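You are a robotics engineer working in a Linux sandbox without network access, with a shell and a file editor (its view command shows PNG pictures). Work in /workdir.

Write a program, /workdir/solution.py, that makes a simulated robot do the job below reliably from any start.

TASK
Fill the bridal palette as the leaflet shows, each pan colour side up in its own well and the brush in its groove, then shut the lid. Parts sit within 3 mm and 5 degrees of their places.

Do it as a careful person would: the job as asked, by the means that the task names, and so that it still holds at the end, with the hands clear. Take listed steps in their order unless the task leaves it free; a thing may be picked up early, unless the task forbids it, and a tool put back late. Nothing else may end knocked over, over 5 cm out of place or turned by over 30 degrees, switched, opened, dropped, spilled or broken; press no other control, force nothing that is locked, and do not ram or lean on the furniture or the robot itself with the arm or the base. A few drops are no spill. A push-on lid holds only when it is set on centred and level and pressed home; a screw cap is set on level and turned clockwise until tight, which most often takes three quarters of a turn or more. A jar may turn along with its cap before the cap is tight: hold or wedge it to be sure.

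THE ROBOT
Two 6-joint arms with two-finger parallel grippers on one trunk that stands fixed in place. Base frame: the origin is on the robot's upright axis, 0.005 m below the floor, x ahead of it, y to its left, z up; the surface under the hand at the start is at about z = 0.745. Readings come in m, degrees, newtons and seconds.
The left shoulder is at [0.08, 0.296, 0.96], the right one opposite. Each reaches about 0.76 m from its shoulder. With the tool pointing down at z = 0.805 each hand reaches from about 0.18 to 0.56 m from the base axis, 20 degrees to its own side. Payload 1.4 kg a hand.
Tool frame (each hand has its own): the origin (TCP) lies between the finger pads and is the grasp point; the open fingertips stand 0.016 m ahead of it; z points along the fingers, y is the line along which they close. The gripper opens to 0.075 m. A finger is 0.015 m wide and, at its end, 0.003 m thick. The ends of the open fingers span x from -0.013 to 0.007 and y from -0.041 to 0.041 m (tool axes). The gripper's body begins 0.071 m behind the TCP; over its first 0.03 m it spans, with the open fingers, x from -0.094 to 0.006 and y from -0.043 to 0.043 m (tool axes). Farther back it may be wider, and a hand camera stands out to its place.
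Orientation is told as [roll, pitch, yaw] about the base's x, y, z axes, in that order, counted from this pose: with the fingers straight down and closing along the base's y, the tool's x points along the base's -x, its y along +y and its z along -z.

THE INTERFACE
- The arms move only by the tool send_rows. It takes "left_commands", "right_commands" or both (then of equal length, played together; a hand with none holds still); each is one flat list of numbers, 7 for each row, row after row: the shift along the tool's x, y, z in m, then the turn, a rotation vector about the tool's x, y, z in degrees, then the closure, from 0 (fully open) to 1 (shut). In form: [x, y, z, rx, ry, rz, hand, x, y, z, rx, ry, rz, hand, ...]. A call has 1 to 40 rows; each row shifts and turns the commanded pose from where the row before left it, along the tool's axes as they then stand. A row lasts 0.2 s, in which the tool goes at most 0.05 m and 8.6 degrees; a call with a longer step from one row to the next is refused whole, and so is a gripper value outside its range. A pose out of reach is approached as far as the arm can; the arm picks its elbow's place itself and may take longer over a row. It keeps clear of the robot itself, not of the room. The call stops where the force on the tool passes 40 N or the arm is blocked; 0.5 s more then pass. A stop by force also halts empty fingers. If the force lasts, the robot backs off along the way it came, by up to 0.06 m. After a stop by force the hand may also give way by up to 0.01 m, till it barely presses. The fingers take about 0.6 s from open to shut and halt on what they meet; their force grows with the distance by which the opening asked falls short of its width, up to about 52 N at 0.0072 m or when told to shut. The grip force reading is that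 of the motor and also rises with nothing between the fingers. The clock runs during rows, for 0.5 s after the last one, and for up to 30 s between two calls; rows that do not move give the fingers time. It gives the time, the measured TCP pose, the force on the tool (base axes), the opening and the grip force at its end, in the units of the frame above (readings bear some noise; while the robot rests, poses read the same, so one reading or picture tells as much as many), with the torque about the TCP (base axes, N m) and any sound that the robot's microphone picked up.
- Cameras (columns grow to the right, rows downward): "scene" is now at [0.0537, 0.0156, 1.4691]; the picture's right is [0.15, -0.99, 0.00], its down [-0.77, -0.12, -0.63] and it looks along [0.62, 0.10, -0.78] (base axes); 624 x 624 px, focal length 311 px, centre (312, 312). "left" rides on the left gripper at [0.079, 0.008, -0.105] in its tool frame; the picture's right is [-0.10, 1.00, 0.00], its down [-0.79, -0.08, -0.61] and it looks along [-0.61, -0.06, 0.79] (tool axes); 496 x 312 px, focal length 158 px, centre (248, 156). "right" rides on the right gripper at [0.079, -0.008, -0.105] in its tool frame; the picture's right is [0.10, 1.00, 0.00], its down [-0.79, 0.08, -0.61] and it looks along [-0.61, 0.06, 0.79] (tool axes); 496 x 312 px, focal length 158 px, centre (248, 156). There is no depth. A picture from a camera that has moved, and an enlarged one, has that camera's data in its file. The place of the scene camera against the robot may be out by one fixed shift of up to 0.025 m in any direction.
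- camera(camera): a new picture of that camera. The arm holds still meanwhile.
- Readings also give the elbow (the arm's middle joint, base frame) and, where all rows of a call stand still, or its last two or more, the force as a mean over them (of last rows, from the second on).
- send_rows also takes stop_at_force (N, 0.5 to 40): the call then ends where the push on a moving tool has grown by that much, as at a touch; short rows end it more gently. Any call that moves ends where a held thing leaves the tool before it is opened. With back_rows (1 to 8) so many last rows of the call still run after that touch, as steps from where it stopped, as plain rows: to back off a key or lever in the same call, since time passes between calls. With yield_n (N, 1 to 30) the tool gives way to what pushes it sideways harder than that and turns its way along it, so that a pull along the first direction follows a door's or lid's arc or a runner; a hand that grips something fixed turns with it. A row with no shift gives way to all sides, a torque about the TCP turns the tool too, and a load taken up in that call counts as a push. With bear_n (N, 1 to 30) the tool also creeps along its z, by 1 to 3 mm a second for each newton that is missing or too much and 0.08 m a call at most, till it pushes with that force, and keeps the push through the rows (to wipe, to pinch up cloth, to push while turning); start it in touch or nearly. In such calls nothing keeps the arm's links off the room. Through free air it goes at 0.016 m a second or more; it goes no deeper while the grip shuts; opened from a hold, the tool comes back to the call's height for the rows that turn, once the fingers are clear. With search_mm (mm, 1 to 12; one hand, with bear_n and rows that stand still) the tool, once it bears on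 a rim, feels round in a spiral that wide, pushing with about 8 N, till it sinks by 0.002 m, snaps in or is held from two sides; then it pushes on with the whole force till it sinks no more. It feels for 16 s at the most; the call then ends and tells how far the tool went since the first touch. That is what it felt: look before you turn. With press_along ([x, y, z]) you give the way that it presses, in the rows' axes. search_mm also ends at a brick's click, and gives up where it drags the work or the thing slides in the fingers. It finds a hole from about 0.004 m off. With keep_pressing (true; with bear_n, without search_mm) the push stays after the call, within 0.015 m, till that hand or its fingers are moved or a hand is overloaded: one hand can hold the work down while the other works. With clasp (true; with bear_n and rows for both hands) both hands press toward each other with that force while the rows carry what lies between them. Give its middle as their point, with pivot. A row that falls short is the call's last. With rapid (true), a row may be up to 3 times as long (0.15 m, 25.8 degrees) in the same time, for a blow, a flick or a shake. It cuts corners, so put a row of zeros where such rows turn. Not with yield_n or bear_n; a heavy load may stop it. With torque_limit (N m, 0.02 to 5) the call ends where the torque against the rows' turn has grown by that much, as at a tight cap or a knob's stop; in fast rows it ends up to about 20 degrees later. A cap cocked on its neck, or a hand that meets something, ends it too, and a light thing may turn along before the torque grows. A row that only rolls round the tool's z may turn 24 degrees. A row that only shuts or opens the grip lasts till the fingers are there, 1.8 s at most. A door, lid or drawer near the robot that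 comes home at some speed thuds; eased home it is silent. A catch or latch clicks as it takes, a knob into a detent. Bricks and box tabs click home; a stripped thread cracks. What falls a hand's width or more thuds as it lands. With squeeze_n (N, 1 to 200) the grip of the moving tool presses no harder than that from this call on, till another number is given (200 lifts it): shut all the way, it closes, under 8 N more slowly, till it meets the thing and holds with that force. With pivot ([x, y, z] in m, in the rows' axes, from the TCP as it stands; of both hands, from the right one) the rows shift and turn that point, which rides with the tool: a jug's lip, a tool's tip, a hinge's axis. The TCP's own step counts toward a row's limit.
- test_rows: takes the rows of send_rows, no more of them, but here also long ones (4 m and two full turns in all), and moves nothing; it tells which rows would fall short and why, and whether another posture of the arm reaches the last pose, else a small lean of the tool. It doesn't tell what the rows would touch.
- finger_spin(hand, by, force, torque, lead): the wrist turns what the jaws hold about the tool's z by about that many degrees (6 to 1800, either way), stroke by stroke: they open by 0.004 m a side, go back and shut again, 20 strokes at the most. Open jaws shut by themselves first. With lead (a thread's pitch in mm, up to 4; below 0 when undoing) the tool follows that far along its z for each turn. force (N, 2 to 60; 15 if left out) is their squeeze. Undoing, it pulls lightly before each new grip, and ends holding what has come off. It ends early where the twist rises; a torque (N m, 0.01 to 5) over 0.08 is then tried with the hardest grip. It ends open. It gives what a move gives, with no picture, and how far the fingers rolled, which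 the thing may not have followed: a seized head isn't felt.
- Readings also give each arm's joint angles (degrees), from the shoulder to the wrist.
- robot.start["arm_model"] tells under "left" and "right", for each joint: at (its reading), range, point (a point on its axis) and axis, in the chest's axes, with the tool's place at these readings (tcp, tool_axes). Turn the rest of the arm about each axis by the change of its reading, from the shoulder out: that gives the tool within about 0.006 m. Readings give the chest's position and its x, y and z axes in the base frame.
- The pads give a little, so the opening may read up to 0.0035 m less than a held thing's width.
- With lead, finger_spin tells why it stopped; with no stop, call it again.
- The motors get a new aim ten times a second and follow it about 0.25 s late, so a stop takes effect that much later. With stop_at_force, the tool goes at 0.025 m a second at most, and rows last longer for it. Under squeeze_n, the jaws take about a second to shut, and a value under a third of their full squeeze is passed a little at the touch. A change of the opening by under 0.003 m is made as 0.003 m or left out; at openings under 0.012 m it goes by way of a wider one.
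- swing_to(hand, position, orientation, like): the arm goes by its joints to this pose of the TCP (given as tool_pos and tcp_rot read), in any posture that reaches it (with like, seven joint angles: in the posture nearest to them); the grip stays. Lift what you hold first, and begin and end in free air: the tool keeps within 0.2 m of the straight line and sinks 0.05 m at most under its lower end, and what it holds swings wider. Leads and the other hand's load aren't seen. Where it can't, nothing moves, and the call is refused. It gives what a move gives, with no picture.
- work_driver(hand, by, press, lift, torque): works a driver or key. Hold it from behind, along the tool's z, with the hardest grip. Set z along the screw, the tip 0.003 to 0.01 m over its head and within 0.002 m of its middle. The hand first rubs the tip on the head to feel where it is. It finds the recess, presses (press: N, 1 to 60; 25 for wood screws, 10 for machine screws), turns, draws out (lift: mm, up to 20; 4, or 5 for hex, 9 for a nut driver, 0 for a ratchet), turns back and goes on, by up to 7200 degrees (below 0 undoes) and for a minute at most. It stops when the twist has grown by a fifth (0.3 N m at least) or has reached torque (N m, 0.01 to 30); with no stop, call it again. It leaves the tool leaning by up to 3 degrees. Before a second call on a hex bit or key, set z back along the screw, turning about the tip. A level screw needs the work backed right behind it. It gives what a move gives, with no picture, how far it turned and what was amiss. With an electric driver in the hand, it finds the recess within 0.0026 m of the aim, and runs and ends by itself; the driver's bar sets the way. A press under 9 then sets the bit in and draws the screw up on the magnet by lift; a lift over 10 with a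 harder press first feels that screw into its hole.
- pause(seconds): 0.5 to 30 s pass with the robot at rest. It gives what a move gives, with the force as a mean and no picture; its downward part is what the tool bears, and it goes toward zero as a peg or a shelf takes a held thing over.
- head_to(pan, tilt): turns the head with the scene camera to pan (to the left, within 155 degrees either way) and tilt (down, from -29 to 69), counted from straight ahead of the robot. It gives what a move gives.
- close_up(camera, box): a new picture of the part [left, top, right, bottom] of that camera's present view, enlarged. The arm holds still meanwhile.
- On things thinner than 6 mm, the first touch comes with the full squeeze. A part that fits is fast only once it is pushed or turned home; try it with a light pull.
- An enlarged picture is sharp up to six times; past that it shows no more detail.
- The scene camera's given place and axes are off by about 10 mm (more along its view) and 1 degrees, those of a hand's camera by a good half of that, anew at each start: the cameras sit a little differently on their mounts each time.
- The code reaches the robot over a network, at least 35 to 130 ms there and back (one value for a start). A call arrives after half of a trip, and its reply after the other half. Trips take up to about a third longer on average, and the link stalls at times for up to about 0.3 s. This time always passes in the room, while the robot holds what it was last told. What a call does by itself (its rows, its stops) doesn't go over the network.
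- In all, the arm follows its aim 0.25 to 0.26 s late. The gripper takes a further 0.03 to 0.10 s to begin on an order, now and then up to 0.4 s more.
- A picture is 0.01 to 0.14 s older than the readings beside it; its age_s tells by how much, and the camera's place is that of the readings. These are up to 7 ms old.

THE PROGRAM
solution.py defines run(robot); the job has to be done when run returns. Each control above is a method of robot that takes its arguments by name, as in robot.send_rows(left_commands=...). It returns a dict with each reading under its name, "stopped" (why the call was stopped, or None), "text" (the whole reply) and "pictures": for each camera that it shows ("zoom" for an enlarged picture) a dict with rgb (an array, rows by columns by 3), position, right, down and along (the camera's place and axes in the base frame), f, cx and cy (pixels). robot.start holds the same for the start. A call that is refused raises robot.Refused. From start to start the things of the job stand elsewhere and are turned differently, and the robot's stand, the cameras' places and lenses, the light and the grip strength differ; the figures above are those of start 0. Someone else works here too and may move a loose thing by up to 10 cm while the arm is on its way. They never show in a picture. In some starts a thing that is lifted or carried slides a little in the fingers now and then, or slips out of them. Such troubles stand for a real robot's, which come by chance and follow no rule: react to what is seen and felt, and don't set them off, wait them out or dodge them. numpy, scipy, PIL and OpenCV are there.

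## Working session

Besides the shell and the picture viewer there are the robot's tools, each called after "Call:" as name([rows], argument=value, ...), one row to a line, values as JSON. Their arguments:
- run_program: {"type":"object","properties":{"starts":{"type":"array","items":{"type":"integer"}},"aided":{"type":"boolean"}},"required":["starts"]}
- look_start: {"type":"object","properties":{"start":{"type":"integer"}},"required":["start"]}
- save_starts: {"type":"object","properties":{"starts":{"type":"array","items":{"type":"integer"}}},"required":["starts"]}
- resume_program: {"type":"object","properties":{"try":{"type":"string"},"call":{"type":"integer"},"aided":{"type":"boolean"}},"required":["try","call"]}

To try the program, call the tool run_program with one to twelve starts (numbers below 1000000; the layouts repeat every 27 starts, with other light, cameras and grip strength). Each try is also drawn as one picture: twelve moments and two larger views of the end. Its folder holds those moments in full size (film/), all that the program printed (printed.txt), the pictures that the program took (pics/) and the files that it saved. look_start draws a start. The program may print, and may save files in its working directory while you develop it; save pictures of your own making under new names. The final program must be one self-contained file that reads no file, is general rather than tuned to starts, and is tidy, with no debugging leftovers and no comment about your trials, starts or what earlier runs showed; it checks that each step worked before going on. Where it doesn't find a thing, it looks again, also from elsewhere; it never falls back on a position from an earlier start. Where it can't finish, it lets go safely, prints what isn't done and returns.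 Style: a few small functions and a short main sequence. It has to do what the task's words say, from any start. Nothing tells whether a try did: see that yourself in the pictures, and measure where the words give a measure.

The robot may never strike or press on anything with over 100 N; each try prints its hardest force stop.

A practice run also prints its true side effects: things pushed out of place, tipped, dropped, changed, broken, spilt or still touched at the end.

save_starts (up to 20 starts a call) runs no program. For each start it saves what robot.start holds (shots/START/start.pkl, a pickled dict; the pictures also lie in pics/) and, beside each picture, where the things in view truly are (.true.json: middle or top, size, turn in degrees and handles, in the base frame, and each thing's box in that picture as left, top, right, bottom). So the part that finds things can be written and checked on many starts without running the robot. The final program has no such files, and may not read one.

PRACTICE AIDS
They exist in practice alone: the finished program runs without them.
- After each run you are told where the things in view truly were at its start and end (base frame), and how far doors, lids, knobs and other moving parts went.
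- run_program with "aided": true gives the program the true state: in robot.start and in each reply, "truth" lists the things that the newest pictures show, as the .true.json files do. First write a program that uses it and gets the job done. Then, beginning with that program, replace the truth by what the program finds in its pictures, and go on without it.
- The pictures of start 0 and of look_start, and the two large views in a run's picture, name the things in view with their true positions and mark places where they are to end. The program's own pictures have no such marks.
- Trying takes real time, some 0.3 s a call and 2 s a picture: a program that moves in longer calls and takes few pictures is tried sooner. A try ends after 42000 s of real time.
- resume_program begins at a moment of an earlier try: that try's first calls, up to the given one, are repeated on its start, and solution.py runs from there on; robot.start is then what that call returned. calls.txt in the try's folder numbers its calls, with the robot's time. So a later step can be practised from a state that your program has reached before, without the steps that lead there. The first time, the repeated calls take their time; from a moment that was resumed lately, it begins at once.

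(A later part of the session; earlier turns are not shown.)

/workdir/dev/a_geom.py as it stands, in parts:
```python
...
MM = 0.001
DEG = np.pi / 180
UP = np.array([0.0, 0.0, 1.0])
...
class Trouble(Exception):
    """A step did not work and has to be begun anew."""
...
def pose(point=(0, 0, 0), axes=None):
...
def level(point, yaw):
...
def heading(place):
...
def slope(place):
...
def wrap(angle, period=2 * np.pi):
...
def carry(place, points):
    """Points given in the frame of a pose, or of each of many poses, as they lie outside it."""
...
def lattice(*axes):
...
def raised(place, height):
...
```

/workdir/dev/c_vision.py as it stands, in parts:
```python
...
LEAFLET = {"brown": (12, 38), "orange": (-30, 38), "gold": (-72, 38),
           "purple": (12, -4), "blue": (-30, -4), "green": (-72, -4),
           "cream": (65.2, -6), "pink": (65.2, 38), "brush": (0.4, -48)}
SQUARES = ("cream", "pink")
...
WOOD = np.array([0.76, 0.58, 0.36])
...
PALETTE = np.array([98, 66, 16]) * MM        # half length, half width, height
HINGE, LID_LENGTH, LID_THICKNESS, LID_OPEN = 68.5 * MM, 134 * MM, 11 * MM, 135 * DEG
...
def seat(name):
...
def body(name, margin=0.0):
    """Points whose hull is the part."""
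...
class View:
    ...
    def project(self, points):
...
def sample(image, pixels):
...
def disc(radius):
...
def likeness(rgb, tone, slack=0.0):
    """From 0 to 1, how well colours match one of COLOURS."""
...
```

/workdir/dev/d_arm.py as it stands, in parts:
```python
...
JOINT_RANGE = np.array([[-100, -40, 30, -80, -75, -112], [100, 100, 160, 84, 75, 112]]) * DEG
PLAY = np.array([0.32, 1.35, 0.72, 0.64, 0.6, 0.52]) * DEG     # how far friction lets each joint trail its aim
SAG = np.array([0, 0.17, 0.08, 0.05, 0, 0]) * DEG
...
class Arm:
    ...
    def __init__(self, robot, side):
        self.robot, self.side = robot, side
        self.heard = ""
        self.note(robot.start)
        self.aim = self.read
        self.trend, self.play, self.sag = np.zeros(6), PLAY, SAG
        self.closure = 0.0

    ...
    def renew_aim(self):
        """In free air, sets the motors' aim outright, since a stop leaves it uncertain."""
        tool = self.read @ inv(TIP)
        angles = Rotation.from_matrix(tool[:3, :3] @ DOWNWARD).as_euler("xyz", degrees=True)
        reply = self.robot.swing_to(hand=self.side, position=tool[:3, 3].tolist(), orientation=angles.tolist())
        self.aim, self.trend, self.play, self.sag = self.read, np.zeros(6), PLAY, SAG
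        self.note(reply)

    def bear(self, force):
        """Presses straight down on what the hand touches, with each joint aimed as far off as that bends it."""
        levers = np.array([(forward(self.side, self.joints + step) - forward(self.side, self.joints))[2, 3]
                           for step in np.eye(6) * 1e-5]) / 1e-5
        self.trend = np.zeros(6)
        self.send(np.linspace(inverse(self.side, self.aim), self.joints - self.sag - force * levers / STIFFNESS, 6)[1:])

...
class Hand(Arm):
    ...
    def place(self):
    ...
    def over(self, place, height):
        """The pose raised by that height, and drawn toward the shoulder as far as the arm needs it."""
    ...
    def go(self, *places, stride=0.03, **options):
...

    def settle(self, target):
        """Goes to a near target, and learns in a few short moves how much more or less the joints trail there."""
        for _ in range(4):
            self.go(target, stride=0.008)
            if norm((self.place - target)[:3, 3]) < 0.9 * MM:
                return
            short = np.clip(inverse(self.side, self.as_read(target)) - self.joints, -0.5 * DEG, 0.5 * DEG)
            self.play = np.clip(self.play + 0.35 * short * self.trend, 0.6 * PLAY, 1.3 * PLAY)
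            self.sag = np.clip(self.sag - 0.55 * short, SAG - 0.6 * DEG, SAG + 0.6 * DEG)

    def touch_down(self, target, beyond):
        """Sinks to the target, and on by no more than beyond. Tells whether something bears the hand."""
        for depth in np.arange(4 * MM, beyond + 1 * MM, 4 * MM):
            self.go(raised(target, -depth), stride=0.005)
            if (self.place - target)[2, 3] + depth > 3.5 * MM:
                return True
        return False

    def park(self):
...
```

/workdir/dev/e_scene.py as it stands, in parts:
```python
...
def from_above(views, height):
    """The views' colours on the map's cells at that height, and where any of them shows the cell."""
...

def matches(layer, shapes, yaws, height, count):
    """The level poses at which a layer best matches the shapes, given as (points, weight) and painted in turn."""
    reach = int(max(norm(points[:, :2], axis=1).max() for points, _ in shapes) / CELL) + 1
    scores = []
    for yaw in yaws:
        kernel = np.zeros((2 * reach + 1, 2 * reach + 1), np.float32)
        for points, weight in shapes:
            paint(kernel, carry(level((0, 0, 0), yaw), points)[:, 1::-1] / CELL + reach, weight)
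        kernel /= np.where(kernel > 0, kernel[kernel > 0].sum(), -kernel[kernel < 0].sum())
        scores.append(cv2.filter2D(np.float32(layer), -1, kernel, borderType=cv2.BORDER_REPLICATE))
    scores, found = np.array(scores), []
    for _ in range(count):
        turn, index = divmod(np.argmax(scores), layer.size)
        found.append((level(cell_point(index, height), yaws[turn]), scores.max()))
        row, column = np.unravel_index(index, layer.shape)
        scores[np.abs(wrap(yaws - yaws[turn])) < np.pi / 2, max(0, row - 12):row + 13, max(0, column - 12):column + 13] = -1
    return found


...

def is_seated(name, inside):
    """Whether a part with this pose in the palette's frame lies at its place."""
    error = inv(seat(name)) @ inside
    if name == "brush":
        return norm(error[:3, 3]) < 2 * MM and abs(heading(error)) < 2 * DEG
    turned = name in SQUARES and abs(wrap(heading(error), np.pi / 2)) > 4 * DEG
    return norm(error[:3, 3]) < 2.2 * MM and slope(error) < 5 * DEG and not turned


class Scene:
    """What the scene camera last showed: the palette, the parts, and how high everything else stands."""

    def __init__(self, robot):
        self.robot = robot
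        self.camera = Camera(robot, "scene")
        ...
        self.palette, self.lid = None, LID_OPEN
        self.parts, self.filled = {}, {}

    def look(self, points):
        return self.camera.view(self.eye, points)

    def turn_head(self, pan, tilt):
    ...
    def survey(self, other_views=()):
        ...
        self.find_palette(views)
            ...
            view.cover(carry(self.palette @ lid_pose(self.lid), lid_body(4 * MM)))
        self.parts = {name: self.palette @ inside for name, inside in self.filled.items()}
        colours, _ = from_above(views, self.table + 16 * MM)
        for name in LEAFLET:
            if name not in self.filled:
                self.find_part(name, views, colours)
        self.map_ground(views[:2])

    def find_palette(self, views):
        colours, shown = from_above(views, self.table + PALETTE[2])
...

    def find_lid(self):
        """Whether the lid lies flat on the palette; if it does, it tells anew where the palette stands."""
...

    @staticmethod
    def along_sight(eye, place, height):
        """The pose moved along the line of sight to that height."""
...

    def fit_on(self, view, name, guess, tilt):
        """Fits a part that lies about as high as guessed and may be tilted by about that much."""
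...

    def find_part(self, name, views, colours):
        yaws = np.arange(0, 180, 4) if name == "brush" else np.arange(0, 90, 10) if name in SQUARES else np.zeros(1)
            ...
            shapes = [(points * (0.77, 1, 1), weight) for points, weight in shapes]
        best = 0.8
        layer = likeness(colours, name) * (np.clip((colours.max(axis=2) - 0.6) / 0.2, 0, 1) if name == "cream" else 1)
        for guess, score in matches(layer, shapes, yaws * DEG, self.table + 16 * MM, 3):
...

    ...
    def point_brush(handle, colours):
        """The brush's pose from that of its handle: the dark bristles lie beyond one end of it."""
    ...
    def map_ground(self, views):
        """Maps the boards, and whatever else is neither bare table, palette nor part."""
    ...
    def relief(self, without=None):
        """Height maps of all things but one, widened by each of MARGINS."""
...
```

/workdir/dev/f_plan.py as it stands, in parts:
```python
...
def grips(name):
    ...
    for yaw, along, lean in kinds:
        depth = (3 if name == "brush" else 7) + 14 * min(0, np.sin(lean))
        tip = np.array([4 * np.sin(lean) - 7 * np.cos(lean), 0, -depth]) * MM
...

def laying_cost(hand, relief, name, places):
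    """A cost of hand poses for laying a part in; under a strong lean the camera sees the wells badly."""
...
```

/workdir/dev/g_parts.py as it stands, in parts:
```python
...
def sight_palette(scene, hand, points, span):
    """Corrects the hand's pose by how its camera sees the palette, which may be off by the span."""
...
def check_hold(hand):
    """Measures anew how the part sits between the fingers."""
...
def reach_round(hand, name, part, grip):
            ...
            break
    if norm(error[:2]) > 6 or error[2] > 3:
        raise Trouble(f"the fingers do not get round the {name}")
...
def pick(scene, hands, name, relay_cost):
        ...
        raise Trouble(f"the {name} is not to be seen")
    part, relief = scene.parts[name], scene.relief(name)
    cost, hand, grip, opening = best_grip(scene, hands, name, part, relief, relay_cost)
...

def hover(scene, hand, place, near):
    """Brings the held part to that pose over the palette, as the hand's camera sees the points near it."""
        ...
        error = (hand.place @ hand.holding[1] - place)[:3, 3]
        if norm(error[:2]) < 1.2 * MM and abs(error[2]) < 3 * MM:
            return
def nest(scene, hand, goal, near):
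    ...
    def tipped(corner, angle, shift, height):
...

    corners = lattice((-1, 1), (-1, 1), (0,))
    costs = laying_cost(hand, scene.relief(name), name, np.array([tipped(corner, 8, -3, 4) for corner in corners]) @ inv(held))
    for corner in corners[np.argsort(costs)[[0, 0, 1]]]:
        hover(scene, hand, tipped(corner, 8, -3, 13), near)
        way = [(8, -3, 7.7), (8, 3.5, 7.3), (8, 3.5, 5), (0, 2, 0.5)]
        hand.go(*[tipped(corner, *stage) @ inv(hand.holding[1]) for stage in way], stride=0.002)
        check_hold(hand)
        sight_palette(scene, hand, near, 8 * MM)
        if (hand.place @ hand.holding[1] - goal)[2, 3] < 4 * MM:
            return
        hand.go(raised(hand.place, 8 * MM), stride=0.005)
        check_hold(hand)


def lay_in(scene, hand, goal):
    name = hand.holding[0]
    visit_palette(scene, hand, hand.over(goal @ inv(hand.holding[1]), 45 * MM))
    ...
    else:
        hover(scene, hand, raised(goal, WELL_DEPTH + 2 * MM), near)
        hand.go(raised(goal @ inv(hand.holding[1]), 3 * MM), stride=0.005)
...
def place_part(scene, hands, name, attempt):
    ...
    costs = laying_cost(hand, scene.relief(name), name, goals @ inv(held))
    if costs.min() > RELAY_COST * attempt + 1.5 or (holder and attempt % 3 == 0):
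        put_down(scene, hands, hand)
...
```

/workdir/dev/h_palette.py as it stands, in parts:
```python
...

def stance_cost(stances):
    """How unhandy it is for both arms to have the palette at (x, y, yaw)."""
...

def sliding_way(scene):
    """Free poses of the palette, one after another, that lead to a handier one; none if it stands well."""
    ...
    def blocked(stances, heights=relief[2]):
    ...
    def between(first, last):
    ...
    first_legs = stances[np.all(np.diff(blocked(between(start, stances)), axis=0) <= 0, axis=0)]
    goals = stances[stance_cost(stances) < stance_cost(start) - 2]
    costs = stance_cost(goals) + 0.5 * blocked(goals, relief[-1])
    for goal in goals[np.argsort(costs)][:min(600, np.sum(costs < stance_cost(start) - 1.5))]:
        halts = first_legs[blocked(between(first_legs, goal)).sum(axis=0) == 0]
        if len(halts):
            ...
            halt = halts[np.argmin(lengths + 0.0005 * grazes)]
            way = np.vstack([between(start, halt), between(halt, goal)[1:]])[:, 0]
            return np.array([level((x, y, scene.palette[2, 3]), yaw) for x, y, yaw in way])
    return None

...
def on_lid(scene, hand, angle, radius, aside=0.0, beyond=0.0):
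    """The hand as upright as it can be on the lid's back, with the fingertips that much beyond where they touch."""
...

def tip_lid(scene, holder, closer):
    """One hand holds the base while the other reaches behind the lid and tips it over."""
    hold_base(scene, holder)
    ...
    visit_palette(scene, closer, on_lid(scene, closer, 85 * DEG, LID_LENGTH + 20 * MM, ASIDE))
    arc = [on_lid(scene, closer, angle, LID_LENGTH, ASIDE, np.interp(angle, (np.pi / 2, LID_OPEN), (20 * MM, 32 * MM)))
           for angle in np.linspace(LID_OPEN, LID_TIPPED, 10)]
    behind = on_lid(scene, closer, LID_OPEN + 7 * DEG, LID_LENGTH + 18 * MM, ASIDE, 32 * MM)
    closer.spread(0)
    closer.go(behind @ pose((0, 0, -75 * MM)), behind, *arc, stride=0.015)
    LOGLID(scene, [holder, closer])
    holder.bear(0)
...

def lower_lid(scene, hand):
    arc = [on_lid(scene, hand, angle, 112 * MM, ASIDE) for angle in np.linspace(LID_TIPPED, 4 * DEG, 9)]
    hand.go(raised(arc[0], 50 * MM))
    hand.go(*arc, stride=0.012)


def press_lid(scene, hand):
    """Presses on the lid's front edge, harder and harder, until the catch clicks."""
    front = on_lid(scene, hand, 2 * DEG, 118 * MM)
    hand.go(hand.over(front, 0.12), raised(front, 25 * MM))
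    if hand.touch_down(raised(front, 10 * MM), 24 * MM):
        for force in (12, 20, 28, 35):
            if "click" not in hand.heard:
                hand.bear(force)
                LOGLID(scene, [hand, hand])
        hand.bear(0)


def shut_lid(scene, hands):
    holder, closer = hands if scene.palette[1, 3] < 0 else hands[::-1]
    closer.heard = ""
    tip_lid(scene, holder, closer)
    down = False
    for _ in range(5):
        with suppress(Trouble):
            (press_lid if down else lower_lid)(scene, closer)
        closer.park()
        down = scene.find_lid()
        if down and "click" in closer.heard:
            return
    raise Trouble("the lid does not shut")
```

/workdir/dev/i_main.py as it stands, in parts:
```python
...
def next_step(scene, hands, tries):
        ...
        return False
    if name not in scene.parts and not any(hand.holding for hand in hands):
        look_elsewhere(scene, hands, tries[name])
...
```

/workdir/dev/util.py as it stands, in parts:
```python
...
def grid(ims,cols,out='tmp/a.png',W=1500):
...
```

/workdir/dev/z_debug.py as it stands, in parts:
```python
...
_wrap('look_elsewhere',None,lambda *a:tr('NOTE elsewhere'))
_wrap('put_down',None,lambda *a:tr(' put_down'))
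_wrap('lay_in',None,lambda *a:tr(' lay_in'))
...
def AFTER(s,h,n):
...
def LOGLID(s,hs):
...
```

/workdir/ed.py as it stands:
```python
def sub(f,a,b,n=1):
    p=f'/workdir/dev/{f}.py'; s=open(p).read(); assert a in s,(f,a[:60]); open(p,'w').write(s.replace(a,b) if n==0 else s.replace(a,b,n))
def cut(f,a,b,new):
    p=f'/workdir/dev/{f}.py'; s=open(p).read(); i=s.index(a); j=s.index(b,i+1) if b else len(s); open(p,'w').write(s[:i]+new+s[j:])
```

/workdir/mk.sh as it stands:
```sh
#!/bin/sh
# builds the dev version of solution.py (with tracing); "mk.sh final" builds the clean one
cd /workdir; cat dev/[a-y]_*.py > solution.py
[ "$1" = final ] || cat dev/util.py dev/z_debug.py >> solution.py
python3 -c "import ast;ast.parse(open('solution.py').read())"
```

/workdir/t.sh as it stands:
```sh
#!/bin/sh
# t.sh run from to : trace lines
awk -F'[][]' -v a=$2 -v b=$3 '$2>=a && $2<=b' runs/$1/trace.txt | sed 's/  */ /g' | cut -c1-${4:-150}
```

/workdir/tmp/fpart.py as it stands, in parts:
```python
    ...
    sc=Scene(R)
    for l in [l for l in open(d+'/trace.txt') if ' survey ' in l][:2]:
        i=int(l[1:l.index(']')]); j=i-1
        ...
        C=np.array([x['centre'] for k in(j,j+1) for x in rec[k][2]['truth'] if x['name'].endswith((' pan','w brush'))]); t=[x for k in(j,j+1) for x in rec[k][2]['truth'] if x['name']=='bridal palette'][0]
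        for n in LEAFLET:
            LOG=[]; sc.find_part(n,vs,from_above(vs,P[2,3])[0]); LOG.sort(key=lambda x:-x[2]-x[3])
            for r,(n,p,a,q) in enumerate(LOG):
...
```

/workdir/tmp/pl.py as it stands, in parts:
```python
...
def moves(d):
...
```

```bash
cd /workdir && python3 - <<'E'
from ed import *
# --- arm
sub('d_arm','[0.32, 1.35, 0.72, 0.64, 0.6, 0.52]','[0.34, 1.4, 0.76, 0.67, 0.63, 0.55]')
sub('d_arm','self.trend, self.play, self.sag = np.zeros(6), PLAY, SAG\n        self.closure','self.trend = np.zeros(6)\n        self.closure')
sub('d_arm','self.aim, self.trend, self.play, self.sag = self.read, np.zeros(6), PLAY, SAG','self.aim, self.trend = self.read, np.zeros(6)')
cut('d_arm','    def settle','    def touch_down','''    def settle(self, target):
        """Goes to a near target. The joints stick and slip, so that may take a few short moves."""
        lead = np.zeros(3)
        for _ in range(3):
            self.go(pose(lead) @ target, stride=0.004)
            error = (self.place - target)[:3, 3]
            if norm(error * (1, 1, 0.6)) < 1.3 * MM:
                return
            lead -= 0.4 * np.clip(error, -3 * MM, 3 * MM)

''')
sub('d_arm','self.play','PLAY',0); sub('d_arm','self.sag','SAG',0)
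# --- scene
sub('e_scene','def matches(','''def backdrop(colours, shown):
    """The cells that show no table but the leaflet or the room behind it."""
    _, labels, sizes, _ = cv2.connectedComponentsWithStats(np.uint8((likeness(colours, "wood") > 0.5) | ~shown))
    other = np.uint8((labels == 0) | (sizes[labels, cv2.CC_STAT_AREA] < 300))
    labels = cv2.connectedComponents(cv2.morphologyEx(other, cv2.MORPH_OPEN, disc(12)))[1]
    return cv2.dilate(np.uint8(np.isin(labels, labels[-1]) & (labels > 0)), disc(2)) > 0


def matches(''')
cut('e_scene','def is_seated','class Scene','''def is_seated(name, inside, slack):
    """Whether a part with this pose in the palette's frame lies at its place."""
    error = inv(seat(name)) @ inside
    if name == "brush":
        return np.abs(error[:2, 3]).max() < 2 * MM * slack and abs(heading(error)) < 2 * DEG * slack
    turned = name in SQUARES and abs(wrap(heading(error), np.pi / 2)) > 4 * DEG * slack
    return norm(error[:3, 3]) < 2.2 * MM * slack and slope(error) < 5 * DEG * slack and not turned


''')
sub('e_scene','''        self.filled = {}
        for name in LEAFLET:
            inside, quality = self.fit_on(view, name, place @ seat(name), 8 * DEG)
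            if quality > 0.6 and is_seated(name, inv(place) @ inside):
''','''        for name in LEAFLET:
            slack = 1 if self.filled.pop(name, None) is None else 2
            inside, quality = self.fit_on(view, name, place @ seat(name), 8 * DEG)
            if quality > 0.6 / slack and is_seated(name, inv(place) @ inside, slack):
''')
sub('e_scene','''        self.parts = {name: self.palette @ inside for name, inside in self.filled.items()}
        colours, _ = from_above(views, self.table + 16 * MM)
''','''        self.parts = {name: place for name, place in self.parts.items() if self.behind_lid(self.palette, place)}
        self.parts.update({name: self.palette @ inside for name, inside in self.filled.items()})
        colours, shown = from_above(views, self.table + 16 * MM)
        colours[backdrop(colours, shown)] = WOOD
''')
sub('e_scene','''    def find_palette(''','''    def behind_lid(self, palettes, part):
        """Whether, with the palette at each of these poses, the open lid is over a part or in front of it."""
        sight = np.linspace(part[:3, 3], self.along_sight(self.eye, part, self.table + 0.11)[:3, 3], 3)
        x, y, _ = np.moveaxis(carry(inv(palettes), sight), -1, 0)
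        return np.any((np.abs(x) < PALETTE[0] + 20 * MM) & (y > HINGE) & (y < HINGE + 120 * MM), axis=-1)

    def find_palette(''')
sub('e_scene','        best = 0.8\n','        best = 1.3 if name in self.parts else 1.0\n')
# --- palette way
cut('h_palette','''    goals = stances[stance_cost(stances) <''','''        halts = first_legs''','''    costs = stance_cost(scene, stances) - stance_cost(scene, start[None]) + 0.5 * blocked(stances, relief[-1])
    for goal in stances[np.argsort(costs)][:min(600, np.sum(costs < -2))]:
''')
cut('h_palette','def stance_cost','def sliding_way','''def stance_cost(scene, stances):
    """How unhandy it is to have the palette at each (x, y, yaw), for both arms and for the parts around it."""
    x, y, yaw = stances.T
    hidden = sum(scene.behind_lid(stance_poses(scene, stances), place) for place in scene.parts.values())
    return (((x - 0.365) / 0.04) ** 2 + np.exp((0.33 - x) / 0.015) + (y / 0.09) ** 2
            + np.abs(wrap(yaw + np.pi / 2)) / (10 * DEG) + 3 * hidden)


''')
sub('h_palette','def stance_cost','''def stance_poses(scene, stances):
    places = np.tile(pose(), (len(stances), 1, 1))
    places[:, :3, :3] = Rotation.from_rotvec(stances[:, 2:] * UP).as_matrix()
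    places[:, :2, 3], places[:, 2, 3] = stances[:, :2], scene.palette[2, 3]
    return places


def stance_cost''')
sub('h_palette','''            way = np.vstack([between(start, halt), between(halt, goal)[1:]])[:, 0]
            return np.array([level((x, y, scene.palette[2, 3]), yaw) for x, y, yaw in way])
''','''            return stance_poses(scene, np.vstack([between(start, halt), between(halt, goal)[1:]])[:, 0])
''')
# --- lid
sub('h_palette','def tip_lid(scene, holder, closer):\n    """One hand holds the base while the other reaches behind the lid and tips it over."""','def tip_lid(scene, holder, closer, lead):\n    """One hand holds the base while the other reaches behind the lid and tips it over, leading it by that much."""')
sub('h_palette','''    closer.go(behind @ pose((0, 0, -75 * MM)), behind, *arc, stride=0.015)
''','''    arc = [pose(-share * lead * scene.palette[:3, 1]) @ place for share, place in zip(np.linspace(1, 0.3, 10), arc)]
    closer.go(behind @ pose((0, 0, -75 * MM)), behind, *arc, stride=0.015)
''')
sub('h_palette','(20 * MM, 32 * MM)','(22 * MM, 38 * MM)'); sub('h_palette','ASIDE, 32 * MM)','ASIDE, 38 * MM)')
cut('h_palette','def lower_lid',None,'''def lower_lid(scene, hand):
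    arc = [on_lid(scene, hand, angle, 112 * MM, ASIDE) for angle in np.linspace(LID_TIPPED, 4 * DEG, 9)]
    for _ in range(2):
        with suppress(Trouble):
            hand.go(raised(arc[0], 50 * MM))
            hand.go(*arc, stride=0.012)
        hand.park()
        if scene.find_lid():
            return
    raise Trouble("the lid is still open")


def press_lid(scene, hand):
    """Presses on the lid's front edge, harder and harder, until the catch clicks."""
    front = on_lid(scene, hand, 2 * DEG, 118 * MM)
    hand.go(hand.over(front, 0.12), raised(front, 25 * MM))
    if hand.touch_down(raised(front, 10 * MM), 24 * MM):
        for force in (12, 20, 28, 35):
            if "click" not in hand.heard:
                hand.bear(force)
                LOGLID(scene, [hand, hand])
        hand.bear(0)


def shut_lid(scene, hands, attempt):
    holder, closer = hands if (scene.palette[1, 3] < 0) == (attempt % 4 != 3) else hands[::-1]
    closer.heard = ""
    tip_lid(scene, holder, closer, min(attempt + 1, 5) * 10 * MM)
    lower_lid(scene, closer)
    for _ in range(4):
        with suppress(Trouble):
            press_lid(scene, closer)
        closer.park()
        if scene.find_lid() and "click" in closer.heard:
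            return
    raise Trouble("the lid's catch does not take")
''')
sub('i_main','shut_lid(scene, hands)','shut_lid(scene, hands, tries[name])')
# --- parts
sub('f_plan','(3 if name == "brush" else 7)','(3 if name == "brush" else 6 if name in SQUARES else 7)')
sub('g_parts','part, relief = scene.parts[name], scene.relief(name)','part, relief = scene.parts.pop(name), scene.relief(name)')
sub('g_parts','if norm(error[:2]) > 6 or error[2] > 3:','if norm(error[:2]) > 6 or error[2] > 5:')
cut('g_parts','    corners = lattice((-1, 1)','def lay_in','''    corners = lattice((-1, 1), (-1, 1), (0,))
    costs = laying_cost(hand, scene.relief(name), name, np.array([tipped(corner, 7, -3, 4) for corner in corners]) @ inv(held))
    for corner in corners[np.argsort(costs)[[0, 1, 0]]]:
        hover(scene, hand, tipped(corner, 7, -3, 13), near, 1.8 * MM)
        for stages in ([(7, -3, 3.5), (7, 5, 2.5)], [(3, 4, -1), (0, 2, -2)]):
            hand.go(*[tipped(corner, *stage) @ inv(hand.holding[1]) for stage in stages], stride=0.003)
            AFTER(scene, hand, near)
        check_hold(hand)
        sight_palette(scene, hand, near, 8 * MM)
        error = (inv(goal) @ hand.place @ hand.holding[1])[:3, 3]
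        if error[2] < 4 * MM and norm(error[:2]) < 3.5 * MM:
            return
        hand.go(raised(hand.place, 5 * MM), stride=0.005)


''')
sub('g_parts','def hover(scene, hand, place, near):','def hover(scene, hand, place, near, within):')
sub('g_parts','if norm(error[:2]) < 1.2 * MM and abs','if norm(error[:2]) < within and abs')
sub('g_parts','WELL_DEPTH + 2 * MM), near)','WELL_DEPTH + 2 * MM), near, 1.3 * MM)')
sub('g_parts','''    if costs.min() > RELAY_COST * attempt + 1.5 or (holder and attempt % 3 == 0):''','''    too_deep = name in SQUARES and inv(held)[2, 3] < -9 * MM and attempt % 4 != 0
    if costs.min() > RELAY_COST * attempt + 1.5 or too_deep or (holder and attempt % 3 == 0):''')
s=open('tmp/fpart.py').read().replace("        for n in LEAFLET:\n            LOG=[]; sc.find_part(n,vs,from_above(vs,P[2,3])[0])","        c,sh=from_above(vs,P[2,3]); c[backdrop(c,sh)]=WOOD; ims.append(np.uint8(255*np.clip(c,0,1))[::-2,::-2,::-1])\n        for n in LEAFLET:\n            LOG=[]; sc.find_part(n,vs,c)").replace("T={};","ims=[];T={};")+"grid(ims[::2][:12],4)\n"
open('tmp/fpart.py','w').write(s)
E
rm -f tmp/a.png; python3 tmp/fpart.py 'runs/01[1456]_*' | cut -c1-200
```

```text
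brown T [(1.34, 0.38, 0.49), (1.42, 0.55, 0.48), (1.75, 0.76, 0.49), (1.75, 0.76, 0.49)] F [(1.22, 0.22, 0.45), (1.23, 0.31, 0.45), (1.29, 0.32, 0.45)]
orange T [(1.54, 0.63, 0.54), (1.6, 0.64, 0.47), (1.61, 0.63, 0.52), (1.63, 0.63, 0.45)] F []
gold T [(1.19, 0.55, 0.49), (1.19, 0.62, 0.42), (1.22, 0.62, 0.42), (1.26, 0.62, 0.42)] F []
purple T [(1.58, 0.71, 0.44), (1.6, 0.71, 0.44), (1.6, 0.71, 0.44), (1.6, 0.71, 0.44)] F []
blue T [(1.61, 0.7, 0.61), (1.64, 0.71, 0.59), (1.64, 0.71, 0.59), (1.65, 0.69, 0.56)] F []
green T [(1.66, 0.73, 0.41), (1.67, 0.74, 0.41), (1.68, 0.74, 0.41), (1.69, 0.76, 0.52)] F []
cream T [(1.5, 0.52, 0.62), (1.66, 0.68, 0.62), (1.67, 0.67, 0.66), (1.67, 0.67, 0.66)] F [(1.39, 0.39, 0.52), (1.39, 0.39, 0.52), (1.39, 0.39, 0.52)]
pink T [(0.98, 0.29, 0.43), (1.07, 0.29, 0.42), (1.84, 0.84, 0.52), (1.84, 0.84, 0.52)] F [(1.1, 0.4, 0.44), (1.13, 0.39, 0.44), (1.14, 0.35, 0.58)]
brush T [(1.38, 0.69, 0.5), (1.38, 0.82, 0.41), (1.39, 0.81, 0.41), (1.4, 0.79, 0.65)] F [(1.31, 0.71, 0.57), (1.33, 0.71, 0.57), (1.37, 0.81, 0.38)]
```

View /workdir/tmp/a.png

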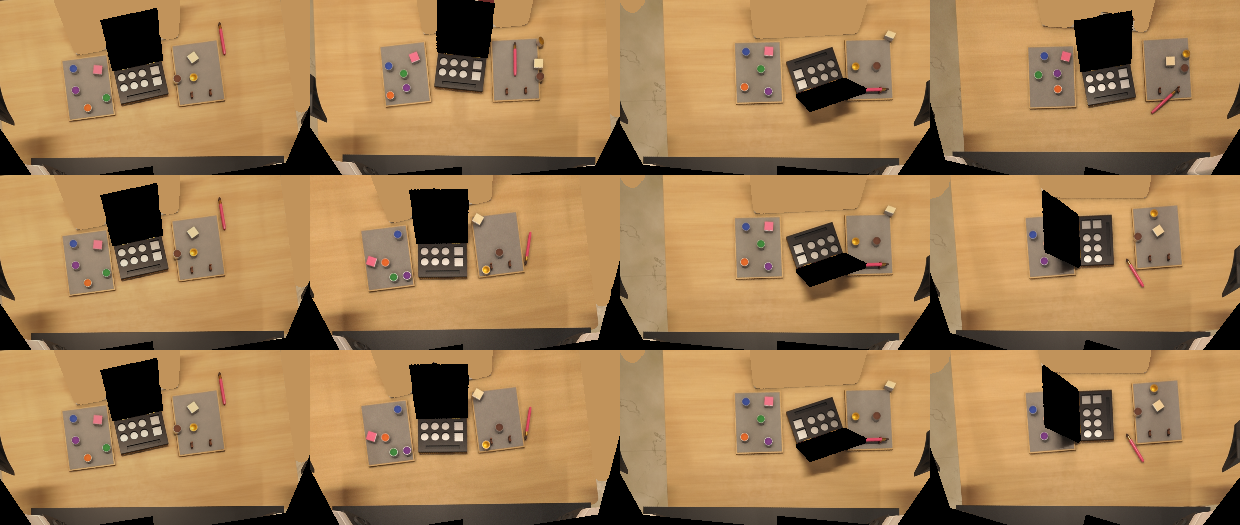

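```bash
cd /workdir && python3 - <<'E'
from ed import *
cut('e_scene','        self.parts = {name: place for name, place in self.parts.items() if self.behind','        self.map_ground(views[:2])','''        self.find_parts(views)
''')
cut('e_scene','    def find_part(self','    @staticmethod\n    def point_brush','''    def find_parts(self, views):
        """Gives each part its likeliest place. One that has gone behind the lid likely still lies there."""
        colours, shown = from_above(views, self.table + 16 * MM)
        colours[backdrop(colours, shown)] = WOOD
        found = [(1.9, name, place) for name, place in self.parts.items() if self.behind_lid(self.palette, place)]
        found += [each for name in LEAFLET if name not in self.filled for each in self.sightings(name, views, colours)]
        self.parts = {name: self.palette @ inside for name, inside in self.filled.items()}
        for merit, name, place in sorted(found, key=lambda each: -each[0]):
            if merit > 1.45 and all(norm((place - other)[:2, 3]) > 15 * MM for other in self.parts.values()):
                self.parts.setdefault(name, place)

    def sightings(self, name, views, colours):
        """The places that look most like a part, each with a merit from 0 to 3."""
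        yaws = np.arange(0, 180, 4) if name == "brush" else np.arange(0, 90, 10) if name in SQUARES else np.zeros(1)
        shapes = [(body(name, 7 * MM), -1), (body(name), 1)]
        if name == "brush":
            shapes = [(points * (0.77, 1, 1), weight) for points, weight in shapes]
        layer = likeness(colours, name) * (np.clip((colours.max(axis=2) - 0.6) / 0.2, 0, 1) if name == "cream" else 1)
        for guess, score in matches(layer, shapes, yaws * DEG, self.table + 16 * MM, 3):
            if score > 0.2:
                guess = self.point_brush(guess, colours) if name == "brush" else guess
                view = max(views, key=lambda view: sample(view.free, view.project(carry(guess, body(name)))).sum())
                place, quality = self.fit_on(view, name, guess, 22 * DEG)
                yield 2 * score + quality, name, place

''')
sub('i_main','if name not in scene.parts and not any','if (name not in scene.parts or tries[name] % 4 == 0) and not any')
E
./mk.sh
```

```text
(no output)
```

Call:
run_program(starts=[6,5,2,3], aided=true)

```text
start 6: the program ran to its end; ended at 781 s after 534 calls; force stops 0; side effects: none; picture: runs/019_start6/film.png
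truly, at the start (base frame, m): bridal palette middle [0.547, -0.046, 0.747], turned 3.0 degrees; eyeshadow pan middle [0.651, -0.274, 0.753], turned -143.0 degrees; eyeshadow pan middle [0.528, 0.149, 0.753], turned 14.0 degrees; eyeshadow pan middle [0.558, -0.21, 0.753], turned 5.0 degrees; eyeshadow pan middle [0.483, 0.095, 0.753], turned 176.0 degrees; eyeshadow pan middle [0.563, 0.208, 0.753], turned 104.0 degrees; eyeshadow pan middle [0.459, 0.162, 0.753], turned -77.0 degrees; blusher pan middle [0.606, 0.104, 0.753], turned -91.0 degrees; highlighter pan middle [0.582, -0.292, 0.753], turned 35.0 degrees; eyeshadow brush middle [0.421, -0.202, 0.745], turned 32.0 degrees; palette lid middle [0.54, 0.078, 0.797], turned to 135.0 degrees (shut 0.0, open 135.0); pan board middle [0.527, 0.142, 0.743], turned -85.0 degrees; brush board middle [0.566, -0.292, 0.75], turned -85.0 degrees
truly, at the end (base frame, m): bridal palette middle [0.362, -0.054, 0.747], turned -86.0 degrees; eyeshadow pan middle [0.395, 0.021, 0.755], turned -103.0 degrees; eyeshadow pan middle [0.399, -0.021, 0.755], turned 1.0 degrees; eyeshadow pan middle [0.401, -0.063, 0.755], turned 18.0 degrees; eyeshadow pan middle [0.353, 0.018, 0.755], turned -138.0 degrees; eyeshadow pan middle [0.357, -0.024, 0.755], turned 73.0 degrees; eyeshadow pan middle [0.36, -0.066, 0.755], turned -100.0 degrees; blusher pan middle [0.406, -0.115, 0.755], turned -86.0 degrees; highlighter pan middle [0.361, -0.119, 0.755], turned 95.0 degrees; eyeshadow brush middle [0.315, -0.059, 0.755], turned -86.0 degrees; brush board middle [0.566, -0.292, 0.75], turned -85.0 degrees
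truly, parts that move: palette lid turns from 0 (shut) to 135 (open) degrees: 135 at the start, -0 to 135 on the way, -0 at the end
The palette is filled and its lid is shut.

start 5: the program ran to its end; ended at 834 s after 565 calls; force stops 0; side effects: none; picture: runs/019_start5/film.png
truly, at the start (base frame, m): bridal palette middle [0.506, 0.077, 0.75], turned -80.0 degrees; eyeshadow pan middle [0.645, -0.155, 0.756], turned 112.0 degrees; eyeshadow pan middle [0.533, 0.3, 0.756], turned -87.0 degrees; eyeshadow pan middle [0.489, -0.23, 0.756], turned 52.0 degrees; eyeshadow pan middle [0.585, 0.247, 0.756], turned 35.0 degrees; eyeshadow pan middle [0.48, 0.284, 0.756], turned 101.0 degrees; eyeshadow pan middle [0.417, 0.282, 0.756], turned 102.0 degrees; blusher pan middle [0.508, 0.356, 0.756], turned -86.0 degrees; highlighter pan middle [0.674, -0.089, 0.754], turned -57.0 degrees; eyeshadow brush middle [0.381, -0.168, 0.748], turned 90.0 degrees; pan board middle [0.511, 0.295, 0.746], turned -85.0 degrees; brush board middle [0.547, -0.153, 0.753], turned -81.0 degrees; palette lid middle [0.628, 0.099, 0.8], turned to 135.0 degrees (shut 0.0, open 135.0)
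truly, at the end (base frame, m): bridal palette middle [0.357, 0.013, 0.75], turned -81.0 degrees; eyeshadow pan middle [0.383, 0.091, 0.758], turned 178.0 degrees; eyeshadow pan middle [0.39, 0.049, 0.758], turned -85.0 degrees; eyeshadow pan middle [0.397, 0.007, 0.758], turned 106.0 degrees; eyeshadow pan middle [0.342, 0.084, 0.758], turned 5.0 degrees; eyeshadow pan middle [0.349, 0.042, 0.758], turned 68.0 degrees; eyeshadow pan middle [0.355, 0.0, 0.758], turned 83.0 degrees; blusher pan middle [0.405, -0.045, 0.758], turned -81.0 degrees; eyeshadow brush middle [0.31, 0.005, 0.758], turned -81.0 degrees; pan board middle [0.511, 0.295, 0.746], turned -85.0 degrees
truly, parts that move: palette lid turns from 0 (shut) to 135 (open) degrees: 135 at the start, -0 to 135 on the way, -0 at the end
The palette is filled and its lid is shut.

start 2: the program ran to its end; ended at 1245 s after 831 calls; force stops 0; side effects: none; picture: runs/019_start2/film.png
truly, at the start (base frame, m): bridal palette middle [0.55, -0.003, 0.758], turned -88.0 degrees; eyeshadow pan middle [0.69, -0.223, 0.764], turned 65.0 degrees; eyeshadow pan middle [0.63, 0.277, 0.764], turned -179.0 degrees; eyeshadow pan middle [0.522, -0.33, 0.764], turned 71.0 degrees; eyeshadow pan middle [0.577, 0.146, 0.764], turned -150.0 degrees; eyeshadow pan middle [0.555, 0.257, 0.764], turned -70.0 degrees; eyeshadow pan middle [0.512, 0.146, 0.764], turned -47.0 degrees; blusher pan middle [0.663, 0.192, 0.764], turned -16.0 degrees; highlighter pan middle [0.605, -0.261, 0.764], turned 72.0 degrees; eyeshadow brush middle [0.537, -0.215, 0.763], turned 87.0 degrees; brush board middle [0.594, -0.242, 0.76], turned -92.0 degrees
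truly, at the end (base frame, m): bridal palette middle [0.373, 0.007, 0.758], turned -91.0 degrees; eyeshadow pan middle [0.412, 0.079, 0.766], turned 84.0 degrees; eyeshadow pan middle [0.412, 0.037, 0.766], turned 146.0 degrees; eyeshadow pan middle [0.411, -0.006, 0.766], turned 56.0 degrees; eyeshadow pan middle [0.37, 0.079, 0.766], turned 141.0 degrees; eyeshadow pan middle [0.37, 0.037, 0.766], turned -100.0 degrees; eyeshadow pan middle [0.369, -0.005, 0.766], turned -9.0 degrees; blusher pan middle [0.41, -0.061, 0.769], turned -1.0 degrees; highlighter pan middle [0.366, -0.058, 0.766], turned 179.0 degrees; eyeshadow brush middle [0.325, 0.009, 0.765], turned -91.0 degrees
truly, parts that move: palette lid turns from 0 (shut) to 135 (open) degrees: 135 at the start, 135 to 135 on the way, 135 at the end
Not done: the pink is not laid in, the lid is not shut. Last trouble: the fingers do not get round the pink.

start 3: the program ran to its end; ended at 619 s after 430 calls; force stops 0; side effects: none; picture: runs/019_start3/film.png
truly, at the start (base frame, m): bridal palette middle [0.455, -0.103, 0.74], turned -80.0 degrees; eyeshadow pan middle [0.577, -0.41, 0.746], turned 91.0 degrees; eyeshadow pan middle [0.433, 0.1, 0.746], turned 125.0 degrees; eyeshadow pan middle [0.52, -0.404, 0.746], turned 39.0 degrees; eyeshadow pan middle [0.489, 0.177, 0.746], turned 179.0 degrees; eyeshadow pan middle [0.563, 0.154, 0.746], turned 136.0 degrees; eyeshadow pan middle [0.495, 0.102, 0.746], turned -76.0 degrees; blusher pan middle [0.562, 0.069, 0.746], turned -14.0 degrees; highlighter pan middle [0.547, -0.347, 0.746], turned 2.0 degrees; eyeshadow brush middle [0.391, -0.326, 0.744], turned -48.0 degrees; pan board middle [0.489, 0.127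, 0.736], turned -88.0 degrees; palette lid middle [0.577, -0.081, 0.79], turned to 135.0 degrees (shut 0.0, open 135.0); brush board middle [0.524, -0.34, 0.742], turned -86.0 degrees
truly, at the end (base frame, m): bridal palette middle [0.365, -0.087, 0.74], turned -90.0 degrees; eyeshadow pan middle [0.404, -0.014, 0.748], turned 151.0 degrees; eyeshadow pan middle [0.403, -0.057, 0.748], turned 106.0 degrees; eyeshadow pan middle [0.403, -0.099, 0.748], turned 28.0 degrees; eyeshadow pan middle [0.361, -0.014, 0.748], turned 148.0 degrees; eyeshadow pan middle [0.362, -0.056, 0.748], turned 96.0 degrees; eyeshadow pan middle [0.361, -0.099, 0.748], turned -105.0 degrees; blusher pan middle [0.403, -0.152, 0.748], turned 179.0 degrees; highlighter pan middle [0.358, -0.152, 0.748], turned -1.0 degrees; eyeshadow brush middle [0.318, -0.087, 0.748], turned -90.0 degrees; brush board middle [0.524, -0.34, 0.742], turned -86.0 degrees; palette lid middle [0.364, -0.087, 0.758], turned to -0.0 degrees (shut 0.0, open 135.0)
truly, parts that move: palette lid turns from 0 (shut) to 135 (open) degrees: 135 at the start, -0 to 135 on the way, -0 at the end
The palette is filled and its lid is shut.
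```

```bash
cd /workdir && cat > sm.py <<'E'
# short summary of traces (only what is unusual): python3 sm.py runs/011_*
import sys,re
for d in sys.argv[1:]:
    L=open(d+'/trace.txt').read().split('\n'); print('==',d); cur=''; filled=0; n0=0; plain=True; ok=[]
    for l in L:
        l=re.sub(r' +',' ',l); n,_,t=l.partition(' ')
        if t.startswith(('PART','DRAW','LID')): cur=n+' '+t.replace('PART ','').split(' via')[0]; n0=int(n[1:-1]); plain=True
        elif t.startswith('travel'): w=t.split(); cur+=f' {w[1][0].upper()}{w[8]}'
        elif t.startswith('put_down'): cur+=' DOWN'
        elif t.startswith('NOTE'): cur+=t[4:60].split('[')[0]; plain=False
        elif t.startswith('TROUBLE'): cur+=' !!'+n+t[7:60]; plain=False
        elif t.startswith('survey'):
            m=re.search(r'missing (\[.*?\]) filled (\d)',t); k=int(n[1:-1])-n0; e=re.search(r'TRUE \w+ \[(.*?)\]',t); e=[abs(float(x)) for x in e[1].split()] if e else [0,0,0]
            if plain and int(m[2])==filled+1 and k<60 and max(e)<2 and e[2]<1.5: ok.append(k)
            elif cur or m[1]!='[]': print(cur,'->',m[2],m[1] if m[1]!='[]' else '',t[11:t.index('missing')] if 'DRAW' in cur or not cur else t[t.index('TRUE'):] if 'TRUE' in t and 'DOWN' not in cur else '')
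            cur=''; filled=int(m[2])
        elif not l.startswith('[') and l.strip() or 'Traceback' in l: cur+='\n'+l
    print(cur,'| plain:',*ok)
E
python3 sm.py runs/019_* | cut -c1-190
```

```text
== runs/019_start2
[9] DRAW to [0.37, -0.01] -90.00 L28 -> 0  [0.372, -0.01, 0.794] -89.16 
[29] DRAW to [0.37, -0.01] -90.00 L0 -> 0  [0.375, -0.01, 0.794] -89.94 
[116] gold R41 DOWN R38 -> 2  
[323] pink L32 DOWN L38 -> 7  
[361] pink L15 L21 -> 7  TRUE pink [3.1 0.2 3. ] 11
[428] pink R22 !![454] the fingers do not get round the pink -> 7  TRUE pink [3.1 0.2 3. ] 11
 elsewhere -> 7  TRUE pink [3.1 0.2 3. ] 11
[472] pink R51 !![499] the fingers do not get round the pink -> 7  TRUE pink [3.1 0.2 3. ] 11
[504] pink R23 !![530] the fingers do not get round the pink -> 7  TRUE pink [3.1 0.2 3. ] 11
[535] brush R15 R13 -> 7  TRUE brush [-33.6 -0.6 3. ] 16
[578] brush R15 DOWN R14 -> 7  
[617] brush L21 L13 -> 7  TRUE brush [ 0.4 0. -1. ] 15
 elsewhere -> 7  TRUE brush [ 0.4 0. -1. ] 15
[726] pink R23 !![754] the fingers do not get round the pink -> 8  TRUE brush [-1.6 -0. -1. ] 15
[759] pink R23 !![785] the fingers do not get round the pink -> 8  TRUE brush [-1.6 -0. -1. ] 15
 elsewhere -> 8  TRUE brush [-1.6 -0. -1. ] 15
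[803] pink R23 !![829] the fingers do not get round the pink | plain: 34 33 34 33 33 40 41 52
== runs/019_start3
[15] DRAW to [0.37, -0.078] -90.00 R4 -> 0  [0.371, -0.078, 0.76] -90.19 
[278] pink L53 DOWN L38 -> 7  
[336] brush R15 DOWN R11 -> 8  
[397] LID L20 R11 lid score 0.77  click lid score 0.80  | plain: 32 36 30 32 37 33 43 37 33
== runs/019_start5
[9] DRAW to [0.37, 0.055] -90.00 L8 -> 0  [0.374, 0.055, 0.762] -89.02 
[264] cream R42 DOWN R38 -> 6  
[289] cream L15 L0 -> 7  TRUE cream [ 0.5 -1.4 0. ] 0
[421] brush R15 DOWN R13 -> 8  
[447] brush L21 L23 -> 8  TRUE brush [2. 0.2 0. ] 105
[533] LID R20 L11 lid score 0.74  click lid score 0.80  | plain: 53 33 47 30 36 36 52 47
== runs/019_start6
 -> 0 ['orange', 'green', 'pink'] [0.541, -0.046, 0.783] 2.55 
[9] DRAW to [0.33, -0.076] -80.00 R12 !![13] the palette is not where it was -> 0 ['pink'] [0.607, -0.056, 0.783] 13.61 
[18] DRAW to [0.33, -0.074] -80.00 R36 -> 0  [0.365, -0.078, 0.783] -56.79 
[38] DRAW to [0.36, -0.048] -90.00 R0 -> 0  [0.361, -0.046, 0.783] -88.44 
[258] cream R15 R18 !![319] the palette is not where it was R0 -> 6 ['cream'] TRUE green [-0.6 0.3 0. ] 0
[324] cream DOWN R21 -> 6  
[445] brush R15 DOWN R13 -> 8  
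[502] LID L20 R11 lid score 0.79  click lid score 0.73  | plain: 36 29 38 32 29 36 54 57 31
```

```bash
cd /workdir && ./t.sh 019_start2 378 454 150 | grep -v "travel\|survey" | sed 's/corr \[[^]]*\]//' ; ./t.sh 019_start6 275 320 150 | grep -v "travel\|survey\|part q" | sed 's/corr \[[^]]*\]//'
```

```text
[379] pal q 0.80  part-seat [ 2.46 -4.96 39.91] tilt 1.1 yaw -0.3
[381] part q 1.00  tilt 5.9 tip [-4.83 0.13 -6.85]
[381] hold 35.40 [-6.95 -0.12 -4.68] part-seat [-0.59 -1.97 18.26] tilt 5.9 yaw -0.7
[382] pal q 0.98  part-seat [-0.93 -2.24 20.56] tilt 6.7 yaw -0.7
[385] pal q 0.97  part-seat [-0.78 1.34 11.7 ] tilt 9.6 yaw 0.4
[389] pal q 0.97  part-seat [-0.66 1.84 12.47] tilt 9.6 yaw 0.5
[391] pal q 0.98  part-seat [ 1.72 2.06 13.61] tilt 9.9 yaw 0.5
[393] pal q 0.99  part-seat [0.68 0.35 4.65] tilt 11.9 yaw 0.9
[395] pal q 0.93  part-seat [4.28 3.87 5.26] tilt 2.0 yaw -0.1
[396] part q 1.00  tilt 1.4 tip [-5.43 0.05 -6.86]
[396] hold 35.40 [-7.14 -0.2 -5.05] part-seat [4.35 3.94 5.67] tilt 1.4 yaw -0.4
[397] pal q 0.94  part-seat [4.36 3.95 5.57] tilt 1.3 yaw -0.4
[400] pal q 0.97  part-seat [-1.65 0.68 10.76] tilt 9.6 yaw -0.2
[402] pal q 0.97  part-seat [-0.88 -0.24 4.81] tilt 11.4 yaw -0.2
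[404] pal q 0.97  part-seat [0.84 0.48 4.15] tilt 1.4 yaw -0.4
[405] part q 1.00  tilt 0.3 tip [-5.36 0.2 -7.11]
[405] hold 35.40 [-7.33 -0.18 -5.06] part-seat [0.81 0.66 4.23] tilt 0.3 yaw -0.4
[406] pal q 1.00  part-seat [0.8 0.69 4.22] tilt 0.4 yaw -0.4
[411] pal q 0.92  part-seat [-0.29 -0.4 11.88] tilt 9.3 yaw 0.4
[413] pal q 0.89  part-seat [ 0.95 0.79 12.98] tilt 9.5 yaw 0.2
[415] pal q 0.91  part-seat [-1.1 0.03 7.29] tilt 11.9 yaw 0.6
[417] pal q 0.94  part-seat [2.99 2.57 4.55] tilt 1.8 yaw 0.2
[418] part q 1.00  tilt 1.4 tip [-5.41 -0.02 -7.22]
[418] hold 35.40 [-7.49 -0.2 -5.03] part-seat [3.02 2.73 4.57] tilt 1.4 yaw 0.2
[419] pal q 0.90  part-seat [3.02 2.73 4.59] tilt 1.4 yaw 0.2
[423] let_go moved [-1.7 1.9 43.6 0.5 0.3 -0.1] 40.30 TRUE pink [3.1 0.2 6. ] 1
[428] PART pink
[430] part q 1.00  tilt 12.6 tip [-11.64 2.67 64.83]
[432] part q 1.00  tilt 10.7 tip [10.78 -7.84 23.32]
[436] part q 0.99  tilt 11.0 tip [-2.27 -6.95 6.26]
[440] part q 0.72  tilt 10.2 tip [-1.66 -6.35 0.66]
[444] part q 0.68  tilt 10.0 tip [-1.4 -6.79 0.59]
[446] part q 0.99  tilt 10.8 tip [ 1.08 -6.92 5.95]
[450] part q 0.73  tilt 11.1 tip [ 1.24 -7.55 0.86]
[454] part q 0.72  tilt 10.6 tip [ 1.61 -7.19 0.92]
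[454] TROUBLE the fingers do not get round the pink
[284] hold 35.50 [-7.85 -0.45 -6.31] part-seat [190.21 207.04 15.69] tilt 3.4 yaw 40.3
[284] lay_in
[286] pal q 0.66  part-seat [15.21 7.69 46.88] tilt 3.2 yaw 1.2
[288] hold 35.50 [-7.31 -0.26 -7.38] part-seat [ 0.3 -2. 20.89] tilt 8.6 yaw 6.6
[289] pal q 0.99  part-seat [ 2.83 0.38 21.59] tilt 7.7 yaw 6.3
[292] pal q 0.99  part-seat [-4.74 -1.67 15.11] tilt 9.5 yaw -0.3
[294] pal q 0.96  part-seat [-1.56 -3.05 12.16] tilt 10.2 yaw -0.5
[296] pal q 0.98  part-seat [-0.8 -2.07 8.1 ] tilt 12.4 yaw 0.3
[298] pal q 0.95  part-seat [-2.81 -4.37 11.03] tilt 2.1 yaw 2.6
[299] hold 35.50 [-7.21 -2.29 -6.77] part-seat [-0.73 -4.81 10.98] tilt 11.8 yaw 14.0
[300] pal q 0.99  part-seat [-0.79 -4.66 10.92] tilt 11.7 yaw 13.9
[305] pal q 0.95  part-seat [ 0.46 4.81 12.78] tilt 9.1 yaw 1.4
[308] pal q 0.97  part-seat [-3.07 1.37 12.14] tilt 10.1 yaw 0.7
[310] pal q 0.97  part-seat [-1.65 1.75 10.03] tilt 12.1 yaw 1.1
[312] pal q 0.92  part-seat [-4. 2.78 13.59] tilt 1.5 yaw 0.2
[313] hold 35.50 [-8.17 3.19 -7.2 ] part-seat [-8.24 6.16 12.22] tilt 20.4 yaw -28.0
[314] pal q 0.91  part-seat [-8.28 6.24 12.23] tilt 20.4 yaw -28.0
[319] pal q 0.22  part-seat [ 0.17 -2.58 15.5 ] tilt 9.1 yaw -0.6
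[319] TROUBLE the palette is not where it was
```

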